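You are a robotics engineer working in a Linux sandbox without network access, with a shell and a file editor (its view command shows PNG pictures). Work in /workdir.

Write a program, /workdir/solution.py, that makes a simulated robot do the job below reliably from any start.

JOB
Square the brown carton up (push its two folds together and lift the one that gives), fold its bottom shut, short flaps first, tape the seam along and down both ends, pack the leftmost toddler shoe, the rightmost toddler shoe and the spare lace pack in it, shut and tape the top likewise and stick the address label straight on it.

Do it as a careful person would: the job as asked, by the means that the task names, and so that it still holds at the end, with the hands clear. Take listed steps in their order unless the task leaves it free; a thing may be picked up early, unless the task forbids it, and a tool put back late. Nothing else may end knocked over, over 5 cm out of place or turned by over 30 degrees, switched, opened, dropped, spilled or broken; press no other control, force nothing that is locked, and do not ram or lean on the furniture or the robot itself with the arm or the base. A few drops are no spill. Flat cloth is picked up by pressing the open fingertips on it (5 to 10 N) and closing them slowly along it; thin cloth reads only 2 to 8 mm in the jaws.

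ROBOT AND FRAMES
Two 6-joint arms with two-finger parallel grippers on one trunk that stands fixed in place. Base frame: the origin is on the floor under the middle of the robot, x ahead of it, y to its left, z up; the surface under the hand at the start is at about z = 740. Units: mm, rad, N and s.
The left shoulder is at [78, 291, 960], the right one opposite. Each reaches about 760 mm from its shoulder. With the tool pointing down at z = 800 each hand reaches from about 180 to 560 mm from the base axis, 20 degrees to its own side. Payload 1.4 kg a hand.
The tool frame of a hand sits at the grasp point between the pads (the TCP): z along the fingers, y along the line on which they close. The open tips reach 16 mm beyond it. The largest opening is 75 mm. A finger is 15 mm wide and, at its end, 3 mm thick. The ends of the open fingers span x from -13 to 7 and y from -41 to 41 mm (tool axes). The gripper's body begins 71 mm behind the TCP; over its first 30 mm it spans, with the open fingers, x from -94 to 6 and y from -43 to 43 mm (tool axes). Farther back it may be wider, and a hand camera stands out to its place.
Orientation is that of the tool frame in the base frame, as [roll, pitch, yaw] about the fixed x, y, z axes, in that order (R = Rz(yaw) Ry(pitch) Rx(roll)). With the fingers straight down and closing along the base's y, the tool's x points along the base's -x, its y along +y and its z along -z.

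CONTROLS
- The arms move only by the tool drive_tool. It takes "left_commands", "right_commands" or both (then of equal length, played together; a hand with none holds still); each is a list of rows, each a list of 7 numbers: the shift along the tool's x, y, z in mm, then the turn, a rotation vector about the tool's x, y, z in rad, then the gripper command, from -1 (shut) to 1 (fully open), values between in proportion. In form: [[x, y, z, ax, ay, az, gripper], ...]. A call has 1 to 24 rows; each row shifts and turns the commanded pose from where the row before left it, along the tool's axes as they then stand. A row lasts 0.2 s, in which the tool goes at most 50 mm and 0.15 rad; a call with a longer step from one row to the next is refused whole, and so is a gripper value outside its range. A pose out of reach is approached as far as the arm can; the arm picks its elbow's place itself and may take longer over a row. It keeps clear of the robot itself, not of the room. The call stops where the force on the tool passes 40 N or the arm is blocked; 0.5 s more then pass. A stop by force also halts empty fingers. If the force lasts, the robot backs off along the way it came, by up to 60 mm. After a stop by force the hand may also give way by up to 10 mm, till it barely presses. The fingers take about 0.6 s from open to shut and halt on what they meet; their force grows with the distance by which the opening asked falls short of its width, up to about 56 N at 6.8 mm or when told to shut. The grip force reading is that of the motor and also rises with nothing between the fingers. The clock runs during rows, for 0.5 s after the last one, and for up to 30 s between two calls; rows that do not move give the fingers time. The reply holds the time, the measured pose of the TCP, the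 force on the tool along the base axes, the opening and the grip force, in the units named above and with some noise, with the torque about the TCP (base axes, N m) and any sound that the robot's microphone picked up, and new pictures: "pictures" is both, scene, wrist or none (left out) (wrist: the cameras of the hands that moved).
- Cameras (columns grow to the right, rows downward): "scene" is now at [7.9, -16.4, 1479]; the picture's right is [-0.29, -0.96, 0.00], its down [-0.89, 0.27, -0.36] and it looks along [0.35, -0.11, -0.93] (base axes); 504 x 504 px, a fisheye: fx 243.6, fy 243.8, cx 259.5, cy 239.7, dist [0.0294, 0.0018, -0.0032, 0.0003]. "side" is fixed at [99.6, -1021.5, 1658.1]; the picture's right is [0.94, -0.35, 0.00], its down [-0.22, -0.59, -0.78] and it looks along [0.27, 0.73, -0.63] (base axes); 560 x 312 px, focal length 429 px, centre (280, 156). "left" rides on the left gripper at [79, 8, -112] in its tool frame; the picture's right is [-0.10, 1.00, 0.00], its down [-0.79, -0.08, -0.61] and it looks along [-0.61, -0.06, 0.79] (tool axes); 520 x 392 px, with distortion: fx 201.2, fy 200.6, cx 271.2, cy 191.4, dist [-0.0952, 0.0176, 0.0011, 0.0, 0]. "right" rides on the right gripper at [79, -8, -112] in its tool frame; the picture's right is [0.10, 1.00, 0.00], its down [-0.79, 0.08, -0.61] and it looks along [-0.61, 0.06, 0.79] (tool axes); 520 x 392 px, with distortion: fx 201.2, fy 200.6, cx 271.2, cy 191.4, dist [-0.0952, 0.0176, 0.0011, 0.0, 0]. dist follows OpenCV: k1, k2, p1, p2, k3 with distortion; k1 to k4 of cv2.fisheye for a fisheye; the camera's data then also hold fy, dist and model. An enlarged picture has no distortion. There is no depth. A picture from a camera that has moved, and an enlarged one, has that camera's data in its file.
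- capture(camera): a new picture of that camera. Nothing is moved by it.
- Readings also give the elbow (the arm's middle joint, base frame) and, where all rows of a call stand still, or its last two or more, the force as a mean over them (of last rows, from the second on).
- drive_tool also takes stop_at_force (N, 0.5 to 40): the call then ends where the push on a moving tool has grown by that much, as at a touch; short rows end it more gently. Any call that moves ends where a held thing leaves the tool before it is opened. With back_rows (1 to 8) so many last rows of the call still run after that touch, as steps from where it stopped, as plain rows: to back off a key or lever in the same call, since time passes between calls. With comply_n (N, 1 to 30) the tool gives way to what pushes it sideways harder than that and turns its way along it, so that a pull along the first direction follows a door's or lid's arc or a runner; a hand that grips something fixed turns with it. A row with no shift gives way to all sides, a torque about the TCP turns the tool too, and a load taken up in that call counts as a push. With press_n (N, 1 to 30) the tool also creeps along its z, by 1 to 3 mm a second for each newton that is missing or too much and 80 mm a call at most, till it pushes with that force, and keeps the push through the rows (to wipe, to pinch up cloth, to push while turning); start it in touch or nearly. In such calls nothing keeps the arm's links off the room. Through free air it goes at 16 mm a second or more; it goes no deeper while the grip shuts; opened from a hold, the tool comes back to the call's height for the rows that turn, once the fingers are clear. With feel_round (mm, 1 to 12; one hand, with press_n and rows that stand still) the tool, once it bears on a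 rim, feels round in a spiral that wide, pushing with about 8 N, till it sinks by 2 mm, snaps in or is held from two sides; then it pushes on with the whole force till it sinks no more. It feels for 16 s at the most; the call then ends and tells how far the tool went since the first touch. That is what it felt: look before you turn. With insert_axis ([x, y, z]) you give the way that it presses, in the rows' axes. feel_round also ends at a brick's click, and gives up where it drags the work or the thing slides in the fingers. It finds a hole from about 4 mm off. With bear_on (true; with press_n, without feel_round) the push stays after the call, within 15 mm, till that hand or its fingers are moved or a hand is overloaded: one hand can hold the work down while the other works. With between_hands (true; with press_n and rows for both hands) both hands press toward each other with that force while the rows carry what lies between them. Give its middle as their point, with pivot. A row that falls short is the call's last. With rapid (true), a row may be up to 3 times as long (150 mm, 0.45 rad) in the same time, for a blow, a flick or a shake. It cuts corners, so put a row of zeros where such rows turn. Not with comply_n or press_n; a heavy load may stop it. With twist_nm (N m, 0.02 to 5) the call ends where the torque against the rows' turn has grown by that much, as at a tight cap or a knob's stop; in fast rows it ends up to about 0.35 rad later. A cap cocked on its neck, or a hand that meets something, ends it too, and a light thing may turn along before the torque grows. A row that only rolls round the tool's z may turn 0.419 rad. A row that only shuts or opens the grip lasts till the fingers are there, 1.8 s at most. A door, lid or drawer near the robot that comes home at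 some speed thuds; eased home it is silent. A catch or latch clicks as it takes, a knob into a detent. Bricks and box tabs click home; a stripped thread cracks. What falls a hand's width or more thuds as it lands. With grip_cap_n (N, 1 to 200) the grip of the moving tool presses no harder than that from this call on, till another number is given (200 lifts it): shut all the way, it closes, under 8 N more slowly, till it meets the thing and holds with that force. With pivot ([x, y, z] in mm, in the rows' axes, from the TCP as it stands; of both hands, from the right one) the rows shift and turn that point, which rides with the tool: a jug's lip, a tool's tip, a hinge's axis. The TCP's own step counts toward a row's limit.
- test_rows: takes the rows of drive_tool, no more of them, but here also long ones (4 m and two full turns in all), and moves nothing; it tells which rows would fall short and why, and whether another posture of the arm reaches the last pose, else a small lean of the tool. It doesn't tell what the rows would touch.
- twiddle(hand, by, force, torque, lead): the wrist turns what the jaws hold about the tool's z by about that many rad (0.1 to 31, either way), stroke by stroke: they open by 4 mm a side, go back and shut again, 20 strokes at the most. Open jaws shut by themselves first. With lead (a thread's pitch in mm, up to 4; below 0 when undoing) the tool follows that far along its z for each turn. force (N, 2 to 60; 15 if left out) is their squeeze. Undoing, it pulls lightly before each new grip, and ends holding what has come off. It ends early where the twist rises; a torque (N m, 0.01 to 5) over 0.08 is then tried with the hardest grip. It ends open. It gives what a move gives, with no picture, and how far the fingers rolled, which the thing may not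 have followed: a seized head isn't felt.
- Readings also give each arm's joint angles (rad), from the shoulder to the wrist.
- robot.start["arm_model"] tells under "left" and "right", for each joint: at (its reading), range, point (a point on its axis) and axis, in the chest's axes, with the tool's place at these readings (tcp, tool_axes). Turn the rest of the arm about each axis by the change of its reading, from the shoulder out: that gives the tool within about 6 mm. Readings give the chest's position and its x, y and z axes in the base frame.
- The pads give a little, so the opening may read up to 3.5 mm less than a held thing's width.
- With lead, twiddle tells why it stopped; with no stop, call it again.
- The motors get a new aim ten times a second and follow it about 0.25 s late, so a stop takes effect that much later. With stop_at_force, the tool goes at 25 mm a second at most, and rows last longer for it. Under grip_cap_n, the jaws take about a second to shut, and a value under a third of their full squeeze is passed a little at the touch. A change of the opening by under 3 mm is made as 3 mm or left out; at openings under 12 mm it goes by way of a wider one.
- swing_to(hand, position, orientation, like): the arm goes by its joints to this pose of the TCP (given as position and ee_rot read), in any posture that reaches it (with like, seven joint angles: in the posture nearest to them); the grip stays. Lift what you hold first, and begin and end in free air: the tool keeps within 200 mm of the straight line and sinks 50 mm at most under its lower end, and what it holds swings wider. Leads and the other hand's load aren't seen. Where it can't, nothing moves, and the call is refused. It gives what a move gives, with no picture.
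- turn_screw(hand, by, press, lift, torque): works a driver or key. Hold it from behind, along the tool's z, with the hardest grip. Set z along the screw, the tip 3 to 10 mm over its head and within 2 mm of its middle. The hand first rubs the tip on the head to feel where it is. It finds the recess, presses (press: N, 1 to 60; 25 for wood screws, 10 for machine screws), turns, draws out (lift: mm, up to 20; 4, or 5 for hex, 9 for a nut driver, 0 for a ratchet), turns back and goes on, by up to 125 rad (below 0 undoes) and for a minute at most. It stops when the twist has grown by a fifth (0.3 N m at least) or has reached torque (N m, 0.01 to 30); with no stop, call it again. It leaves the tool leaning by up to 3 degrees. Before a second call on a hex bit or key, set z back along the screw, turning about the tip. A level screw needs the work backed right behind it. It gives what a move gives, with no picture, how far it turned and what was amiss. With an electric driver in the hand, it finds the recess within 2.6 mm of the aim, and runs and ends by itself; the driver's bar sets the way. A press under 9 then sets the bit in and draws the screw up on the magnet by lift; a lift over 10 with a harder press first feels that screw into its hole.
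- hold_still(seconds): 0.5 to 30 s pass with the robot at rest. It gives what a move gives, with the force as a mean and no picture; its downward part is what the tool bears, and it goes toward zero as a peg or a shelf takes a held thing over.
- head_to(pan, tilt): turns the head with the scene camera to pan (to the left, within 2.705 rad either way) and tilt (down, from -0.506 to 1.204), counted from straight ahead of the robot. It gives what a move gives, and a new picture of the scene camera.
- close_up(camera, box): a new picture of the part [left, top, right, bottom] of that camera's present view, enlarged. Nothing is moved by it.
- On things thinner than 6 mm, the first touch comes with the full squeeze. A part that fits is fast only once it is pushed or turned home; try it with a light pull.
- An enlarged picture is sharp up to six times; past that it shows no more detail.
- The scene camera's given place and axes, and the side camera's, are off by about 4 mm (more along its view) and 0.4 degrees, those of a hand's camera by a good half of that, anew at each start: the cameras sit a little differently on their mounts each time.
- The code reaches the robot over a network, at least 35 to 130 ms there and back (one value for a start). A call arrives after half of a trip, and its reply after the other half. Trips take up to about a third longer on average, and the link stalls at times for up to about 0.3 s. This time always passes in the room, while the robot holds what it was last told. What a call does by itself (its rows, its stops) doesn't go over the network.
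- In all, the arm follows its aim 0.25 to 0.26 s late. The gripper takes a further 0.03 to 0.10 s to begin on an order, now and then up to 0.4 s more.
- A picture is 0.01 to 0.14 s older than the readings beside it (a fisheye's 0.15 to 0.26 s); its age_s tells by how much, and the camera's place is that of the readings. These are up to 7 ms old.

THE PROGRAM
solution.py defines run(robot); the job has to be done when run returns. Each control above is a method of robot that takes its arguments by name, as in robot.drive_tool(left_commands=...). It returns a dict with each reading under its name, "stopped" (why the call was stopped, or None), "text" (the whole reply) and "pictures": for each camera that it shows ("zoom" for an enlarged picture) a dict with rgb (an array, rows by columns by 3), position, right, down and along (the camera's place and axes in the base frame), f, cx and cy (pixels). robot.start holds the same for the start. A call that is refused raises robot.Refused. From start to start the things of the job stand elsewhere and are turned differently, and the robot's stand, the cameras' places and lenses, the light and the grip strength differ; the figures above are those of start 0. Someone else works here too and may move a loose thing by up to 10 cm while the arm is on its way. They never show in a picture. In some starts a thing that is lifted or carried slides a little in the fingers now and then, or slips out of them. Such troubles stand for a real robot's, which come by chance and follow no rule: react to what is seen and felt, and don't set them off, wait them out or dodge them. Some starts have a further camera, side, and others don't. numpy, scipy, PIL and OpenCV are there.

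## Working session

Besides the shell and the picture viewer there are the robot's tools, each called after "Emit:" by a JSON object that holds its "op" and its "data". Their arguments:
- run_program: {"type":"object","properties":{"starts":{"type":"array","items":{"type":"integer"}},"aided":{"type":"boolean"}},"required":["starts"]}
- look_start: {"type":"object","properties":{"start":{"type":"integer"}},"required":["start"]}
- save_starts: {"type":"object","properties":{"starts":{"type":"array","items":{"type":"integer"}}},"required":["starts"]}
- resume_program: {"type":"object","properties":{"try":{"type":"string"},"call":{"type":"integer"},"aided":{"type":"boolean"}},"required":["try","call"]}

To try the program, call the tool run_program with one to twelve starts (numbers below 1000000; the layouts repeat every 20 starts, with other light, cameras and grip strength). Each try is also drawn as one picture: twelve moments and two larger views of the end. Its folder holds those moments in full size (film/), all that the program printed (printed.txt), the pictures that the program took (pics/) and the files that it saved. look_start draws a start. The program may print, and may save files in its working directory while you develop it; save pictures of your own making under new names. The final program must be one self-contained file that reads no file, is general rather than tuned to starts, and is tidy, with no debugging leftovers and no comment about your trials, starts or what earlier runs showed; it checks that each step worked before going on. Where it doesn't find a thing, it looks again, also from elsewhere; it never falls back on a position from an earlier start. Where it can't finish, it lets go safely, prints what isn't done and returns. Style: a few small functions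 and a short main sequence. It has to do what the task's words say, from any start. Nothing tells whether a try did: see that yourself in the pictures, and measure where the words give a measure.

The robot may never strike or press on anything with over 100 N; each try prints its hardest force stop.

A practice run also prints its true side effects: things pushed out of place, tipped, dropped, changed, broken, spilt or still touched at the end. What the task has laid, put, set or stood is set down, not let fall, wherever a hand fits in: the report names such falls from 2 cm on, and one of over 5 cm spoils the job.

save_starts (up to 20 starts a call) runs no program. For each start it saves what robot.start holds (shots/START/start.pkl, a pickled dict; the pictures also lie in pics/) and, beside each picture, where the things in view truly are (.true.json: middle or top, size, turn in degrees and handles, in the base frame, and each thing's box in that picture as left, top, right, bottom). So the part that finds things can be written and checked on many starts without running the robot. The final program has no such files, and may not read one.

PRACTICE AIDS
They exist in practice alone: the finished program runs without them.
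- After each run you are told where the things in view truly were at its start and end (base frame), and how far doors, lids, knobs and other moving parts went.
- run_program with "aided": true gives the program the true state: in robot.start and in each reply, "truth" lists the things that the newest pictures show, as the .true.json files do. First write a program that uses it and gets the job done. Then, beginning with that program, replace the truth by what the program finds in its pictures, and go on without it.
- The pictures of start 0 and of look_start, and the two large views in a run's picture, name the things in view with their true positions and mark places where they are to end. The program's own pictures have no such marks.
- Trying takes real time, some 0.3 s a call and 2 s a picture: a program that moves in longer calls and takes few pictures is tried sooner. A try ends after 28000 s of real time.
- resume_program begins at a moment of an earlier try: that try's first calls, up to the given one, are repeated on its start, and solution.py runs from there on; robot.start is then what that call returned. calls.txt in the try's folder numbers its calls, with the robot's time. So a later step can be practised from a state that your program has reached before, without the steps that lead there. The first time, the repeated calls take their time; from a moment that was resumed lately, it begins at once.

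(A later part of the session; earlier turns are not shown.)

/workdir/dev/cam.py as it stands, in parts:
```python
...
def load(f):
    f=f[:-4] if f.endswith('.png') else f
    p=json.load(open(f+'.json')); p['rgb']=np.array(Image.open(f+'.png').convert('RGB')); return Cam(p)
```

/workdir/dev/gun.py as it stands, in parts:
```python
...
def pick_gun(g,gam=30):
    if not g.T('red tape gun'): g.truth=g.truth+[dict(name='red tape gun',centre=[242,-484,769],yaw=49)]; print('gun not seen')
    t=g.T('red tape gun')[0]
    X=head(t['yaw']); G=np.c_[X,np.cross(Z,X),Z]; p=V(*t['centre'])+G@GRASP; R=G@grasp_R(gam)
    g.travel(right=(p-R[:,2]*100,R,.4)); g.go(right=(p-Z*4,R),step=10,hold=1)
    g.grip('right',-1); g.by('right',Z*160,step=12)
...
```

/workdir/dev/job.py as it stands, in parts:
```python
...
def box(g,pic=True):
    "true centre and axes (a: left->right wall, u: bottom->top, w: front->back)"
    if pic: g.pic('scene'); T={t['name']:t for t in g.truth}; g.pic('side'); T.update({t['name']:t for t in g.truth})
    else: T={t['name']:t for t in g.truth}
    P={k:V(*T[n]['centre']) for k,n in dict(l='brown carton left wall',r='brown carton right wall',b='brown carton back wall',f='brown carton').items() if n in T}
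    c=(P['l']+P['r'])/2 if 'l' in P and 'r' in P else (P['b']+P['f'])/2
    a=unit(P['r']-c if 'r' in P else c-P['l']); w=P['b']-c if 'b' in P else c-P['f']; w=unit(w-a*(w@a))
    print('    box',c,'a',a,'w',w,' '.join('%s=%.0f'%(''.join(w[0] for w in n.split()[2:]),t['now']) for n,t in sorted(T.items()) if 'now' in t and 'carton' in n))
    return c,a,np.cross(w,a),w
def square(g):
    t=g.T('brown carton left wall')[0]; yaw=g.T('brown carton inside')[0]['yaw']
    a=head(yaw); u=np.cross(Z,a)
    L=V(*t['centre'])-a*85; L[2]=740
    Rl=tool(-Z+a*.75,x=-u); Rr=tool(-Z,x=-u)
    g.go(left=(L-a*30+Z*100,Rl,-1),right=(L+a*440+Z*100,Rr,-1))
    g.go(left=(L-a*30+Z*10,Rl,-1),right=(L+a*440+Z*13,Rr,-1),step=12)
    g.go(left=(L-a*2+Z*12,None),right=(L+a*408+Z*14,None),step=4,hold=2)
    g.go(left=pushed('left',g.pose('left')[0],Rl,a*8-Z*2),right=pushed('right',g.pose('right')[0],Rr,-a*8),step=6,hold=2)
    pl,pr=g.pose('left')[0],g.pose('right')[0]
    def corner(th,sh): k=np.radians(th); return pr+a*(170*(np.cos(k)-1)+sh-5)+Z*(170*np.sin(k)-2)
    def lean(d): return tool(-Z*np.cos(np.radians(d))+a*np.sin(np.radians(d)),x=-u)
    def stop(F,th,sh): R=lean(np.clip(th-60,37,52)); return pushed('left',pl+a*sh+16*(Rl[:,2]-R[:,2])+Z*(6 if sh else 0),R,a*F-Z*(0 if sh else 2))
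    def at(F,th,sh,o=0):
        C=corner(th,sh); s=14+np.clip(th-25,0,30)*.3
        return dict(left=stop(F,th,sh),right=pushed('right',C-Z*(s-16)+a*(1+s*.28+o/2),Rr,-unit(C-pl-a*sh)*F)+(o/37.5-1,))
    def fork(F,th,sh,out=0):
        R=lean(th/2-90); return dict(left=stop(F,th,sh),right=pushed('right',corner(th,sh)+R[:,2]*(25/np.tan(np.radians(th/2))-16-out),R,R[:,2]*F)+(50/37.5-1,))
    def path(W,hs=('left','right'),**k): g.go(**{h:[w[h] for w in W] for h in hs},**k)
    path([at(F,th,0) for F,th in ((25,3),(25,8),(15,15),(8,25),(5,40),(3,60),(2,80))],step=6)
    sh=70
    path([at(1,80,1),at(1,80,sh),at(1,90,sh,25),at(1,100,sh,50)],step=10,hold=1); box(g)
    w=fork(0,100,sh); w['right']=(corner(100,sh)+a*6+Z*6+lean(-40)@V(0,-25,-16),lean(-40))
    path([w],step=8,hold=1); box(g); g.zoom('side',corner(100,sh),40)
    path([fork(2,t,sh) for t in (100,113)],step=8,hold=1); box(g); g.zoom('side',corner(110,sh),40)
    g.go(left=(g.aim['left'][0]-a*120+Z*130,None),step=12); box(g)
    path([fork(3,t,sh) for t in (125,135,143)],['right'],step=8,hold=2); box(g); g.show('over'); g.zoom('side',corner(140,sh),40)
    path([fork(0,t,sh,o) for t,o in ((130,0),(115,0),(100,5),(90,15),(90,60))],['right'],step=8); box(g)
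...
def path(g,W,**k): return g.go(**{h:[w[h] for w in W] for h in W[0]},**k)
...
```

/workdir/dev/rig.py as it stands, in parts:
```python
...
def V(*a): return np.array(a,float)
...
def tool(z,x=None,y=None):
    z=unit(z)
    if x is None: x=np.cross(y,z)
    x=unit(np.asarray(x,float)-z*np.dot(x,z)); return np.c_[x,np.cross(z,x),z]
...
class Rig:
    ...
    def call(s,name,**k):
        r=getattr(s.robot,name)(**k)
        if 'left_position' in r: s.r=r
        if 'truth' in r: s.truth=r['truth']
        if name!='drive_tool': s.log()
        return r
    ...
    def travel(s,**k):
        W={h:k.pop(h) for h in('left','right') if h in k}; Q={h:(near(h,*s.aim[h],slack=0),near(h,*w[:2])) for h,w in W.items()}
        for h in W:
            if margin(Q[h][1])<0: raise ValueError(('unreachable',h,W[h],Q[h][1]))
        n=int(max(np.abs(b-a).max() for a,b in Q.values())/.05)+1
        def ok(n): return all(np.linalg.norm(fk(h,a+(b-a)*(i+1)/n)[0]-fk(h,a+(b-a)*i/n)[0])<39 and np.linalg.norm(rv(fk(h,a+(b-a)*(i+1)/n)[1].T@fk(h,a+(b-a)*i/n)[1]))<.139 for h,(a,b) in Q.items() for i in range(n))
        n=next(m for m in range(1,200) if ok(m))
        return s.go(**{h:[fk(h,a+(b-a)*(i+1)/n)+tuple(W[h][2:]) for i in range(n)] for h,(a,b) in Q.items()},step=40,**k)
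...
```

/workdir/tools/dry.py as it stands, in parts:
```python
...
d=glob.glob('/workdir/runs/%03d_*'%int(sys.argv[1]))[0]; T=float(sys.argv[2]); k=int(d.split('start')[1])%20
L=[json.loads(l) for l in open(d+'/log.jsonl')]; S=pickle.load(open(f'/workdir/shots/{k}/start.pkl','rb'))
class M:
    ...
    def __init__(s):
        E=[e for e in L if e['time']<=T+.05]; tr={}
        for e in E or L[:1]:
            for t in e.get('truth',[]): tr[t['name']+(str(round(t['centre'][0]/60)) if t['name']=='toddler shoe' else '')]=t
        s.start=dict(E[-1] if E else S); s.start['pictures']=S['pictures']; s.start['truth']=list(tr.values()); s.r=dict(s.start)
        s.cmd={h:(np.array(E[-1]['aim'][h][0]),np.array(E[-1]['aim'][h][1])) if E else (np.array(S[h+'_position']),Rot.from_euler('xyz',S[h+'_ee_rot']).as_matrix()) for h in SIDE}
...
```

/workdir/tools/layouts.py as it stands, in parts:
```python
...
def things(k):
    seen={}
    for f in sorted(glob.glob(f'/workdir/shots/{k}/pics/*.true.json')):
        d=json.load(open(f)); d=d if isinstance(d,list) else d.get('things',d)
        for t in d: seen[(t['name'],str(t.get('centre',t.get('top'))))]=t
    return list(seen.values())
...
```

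View /workdir/v/a.png

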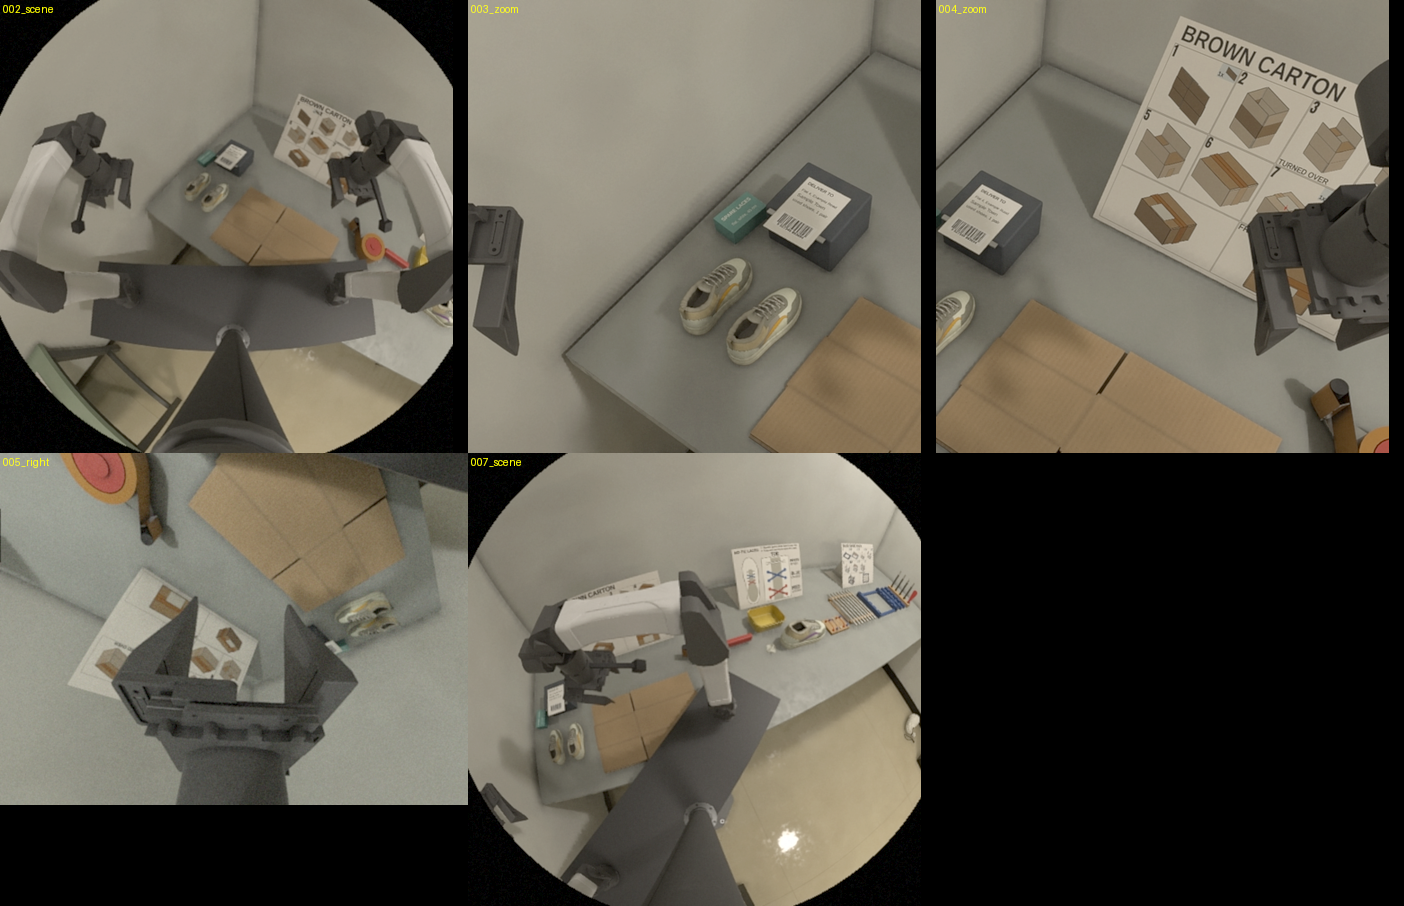

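```bash
cd /workdir; python - <<'E'
import sys; sys.path.insert(0,'tools')
from layouts import *
import pickle
for k in range(20):
    T=things(k); S=pickle.load(open(f'shots/{k}/start.pkl','rb'))
    ins=[t for t in T if t['name']=='brown carton inside']; lw=[t for t in T if t['name']=='brown carton left wall']
    if not ins: print(k,'no inside'); continue
    y=ins[0]['yaw']; a=np.array([np.cos(np.radians(y)),np.sin(np.radians(y))]); u=np.array([-a[1],a[0]]); o=np.array(lw[0]['centre'][:2])+a*120
    F=lambda p:tuple(int(x) for x in((np.array(p[:2])-o)@a,(np.array(p[:2])-o)@u))
    s=''
    for n in('toddler shoe','spare lace pack','address label','red tape gun'):
        for t in T:
            if t['name']==n: s+=' %s%s%d'%(n.split()[-1][:2],F(t['centre']),(t['yaw']-y+180)%360-180)
    print(k,int(y),o.astype(int),'rob',F([0,0]),s.replace(', ',','),[n for n in S['pictures'] if n=='side'])
E
```

```text
0 -126 [ 283 -161] rob (36, -324)  sh(-375,8)3 sh(-285,8)-3 pa(-438,142)84 la(-326,167)0 gu(365,177)-180 ['side']
1 -148 [ 403 -197] rob (237, -381)  sh(-329,-169)28 sh(-246,-121)6 pa(-333,-314)120 la(-403,-13)6 gu(258,263)-173 ['side']
2 -143 [ 222 -242] rob (31, -327)  sh(-374,7)3 sh(-285,8)-3 pa(-359,-162)-171 la(-326,168)0 gu(365,177)-180 ['side']
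3 -102 [ 388 -126] rob (-42, -405)  sh(-387,103)-26 sh(-273,57)-11 pa(-388,-35)71 la(-212,246)0 ['side']
4 -145 [ 310 -191] rob (144, -335)  sh(-374,12)3 sh(-285,11)-3 pa(-395,-125)65 la(-324,172)0 gu(368,170)-180 ['side']
5 -139 [ 248 -276] rob (5, -371)  sh(-374,11)3 sh(-285,11)-3 pa(-458,-51)91 la(-323,171)0 ['side']
6 -107 [ 305 -214] rob (-115, -355)  sh(-337,188)-28 sh(-264,92)-11 pa(-418,50)-169 la(-156,274)11 ['side']
7 -135 [ 319 -196] rob (86, -364)  sh(-374,8)3 sh(-284,9)-3 pa(-448,60)-85 la(-325,168)0 ['side']
8 -149 [ 280 -267] rob (102, -373)  sh(-375,8)3 sh(-285,8)-3 pa(-285,-137)64 la(-326,168)0 gu(365,178)-180 ['side']
9 -142 [ 284 -134] rob (141, -281)  sh(-388,163)-8 sh(-266,143)-31 pa(-367,9)10 la(-276,339)-38 gu(259,273)163 ['side']
10 -102 [357 -88] rob (-12, -367)  sh(-395,137)-10 sh(-269,86)-24 pa(-397,4)-24 la(-233,241)-42 gu(301,59)140 ['side']
11 -147 [ 296 -233] rob (121, -357)  sh(-374,10)3 sh(-284,10)-3 pa(-360,-133)16 la(-324,169)0 ['side']
12 -149 [ 427 -198] rob (263, -390)  sh(-413,-54)-5 sh(-282,-43)2 pa(-345,-194)68 la(-326,112)14 gu(301,121)160 ['side']
13 -75 [418 -58] rob (-165, -388)  sh(-406,51)-38 sh(-291,1)-18 pa(-351,-109)134 la(-149,188)-22 ['side']
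14 -96 [ 386 -109] rob (-68, -395)  sh(-424,-11)13 sh(-277,68)-8 pa(-301,-109)9 la(-245,227)7 ['side']
15 -110 [ 336 -125] rob (-2, -359)  sh(-413,121)-36 sh(-280,154)-27 pa(-304,19)43 la(-171,314)9 ['side']
16 -109 [ 373 -184] rob (-52, -413)  sh(-374,41)-25 sh(-268,7)-19 pa(-305,-110)148 la(-250,225)-22 gu(401,-49)147 ['side']
17 -103 [ 452 -132] rob (-27, -470)  sh(-374,12)3 sh(-284,11)-3 pa(-288,-138)-3 la(-322,171)0 ['side']
18 -80 [383 -72] rob (-137, -365)  sh(-357,172)-26 sh(-274,115)-24 pa(-457,56)-14 la(-247,305)-40 ['side']
19 -120 [ 436 -126] rob (108, -441)  sh(-380,-148)14 sh(-277,-15)7 pa(-201,-191)13 la(-310,158)22 ['side']
```

```bash
cd /workdir; cat > solution.py <<'E'
import sys; sys.path.insert(0,'/workdir/dev')
from job import *
import pickle
def run(robot):
    g=Rig(robot); S={'start':robot.start}
    def keep(n,r): S[n]={k:v for k,v in r.items()}
    g.travel(left=(V(235,290,1040),tool(-Z+V(.1,0,0),x=V(-1,0,0))),right=(V(235,-290,1040),tool(-Z+V(.1,0,0),x=V(-1,0,0))))
    keep('park',g.call('head_to',pan=0,tilt=1.1))
    keep('zl',g.call('close_up',camera='scene',box=[130,120,300,290]))
    keep('zr',g.call('close_up',camera='scene',box=[220,130,400,310]))
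    keep('zg',g.call('close_up',camera='scene',box=[330,190,490,350]))
    keep('right',g.call('capture',camera='right'))
    pickle.dump(S,open('look.pkl','wb'))
E
python tools/dry.py 44 0
```

```text
(no output)
```

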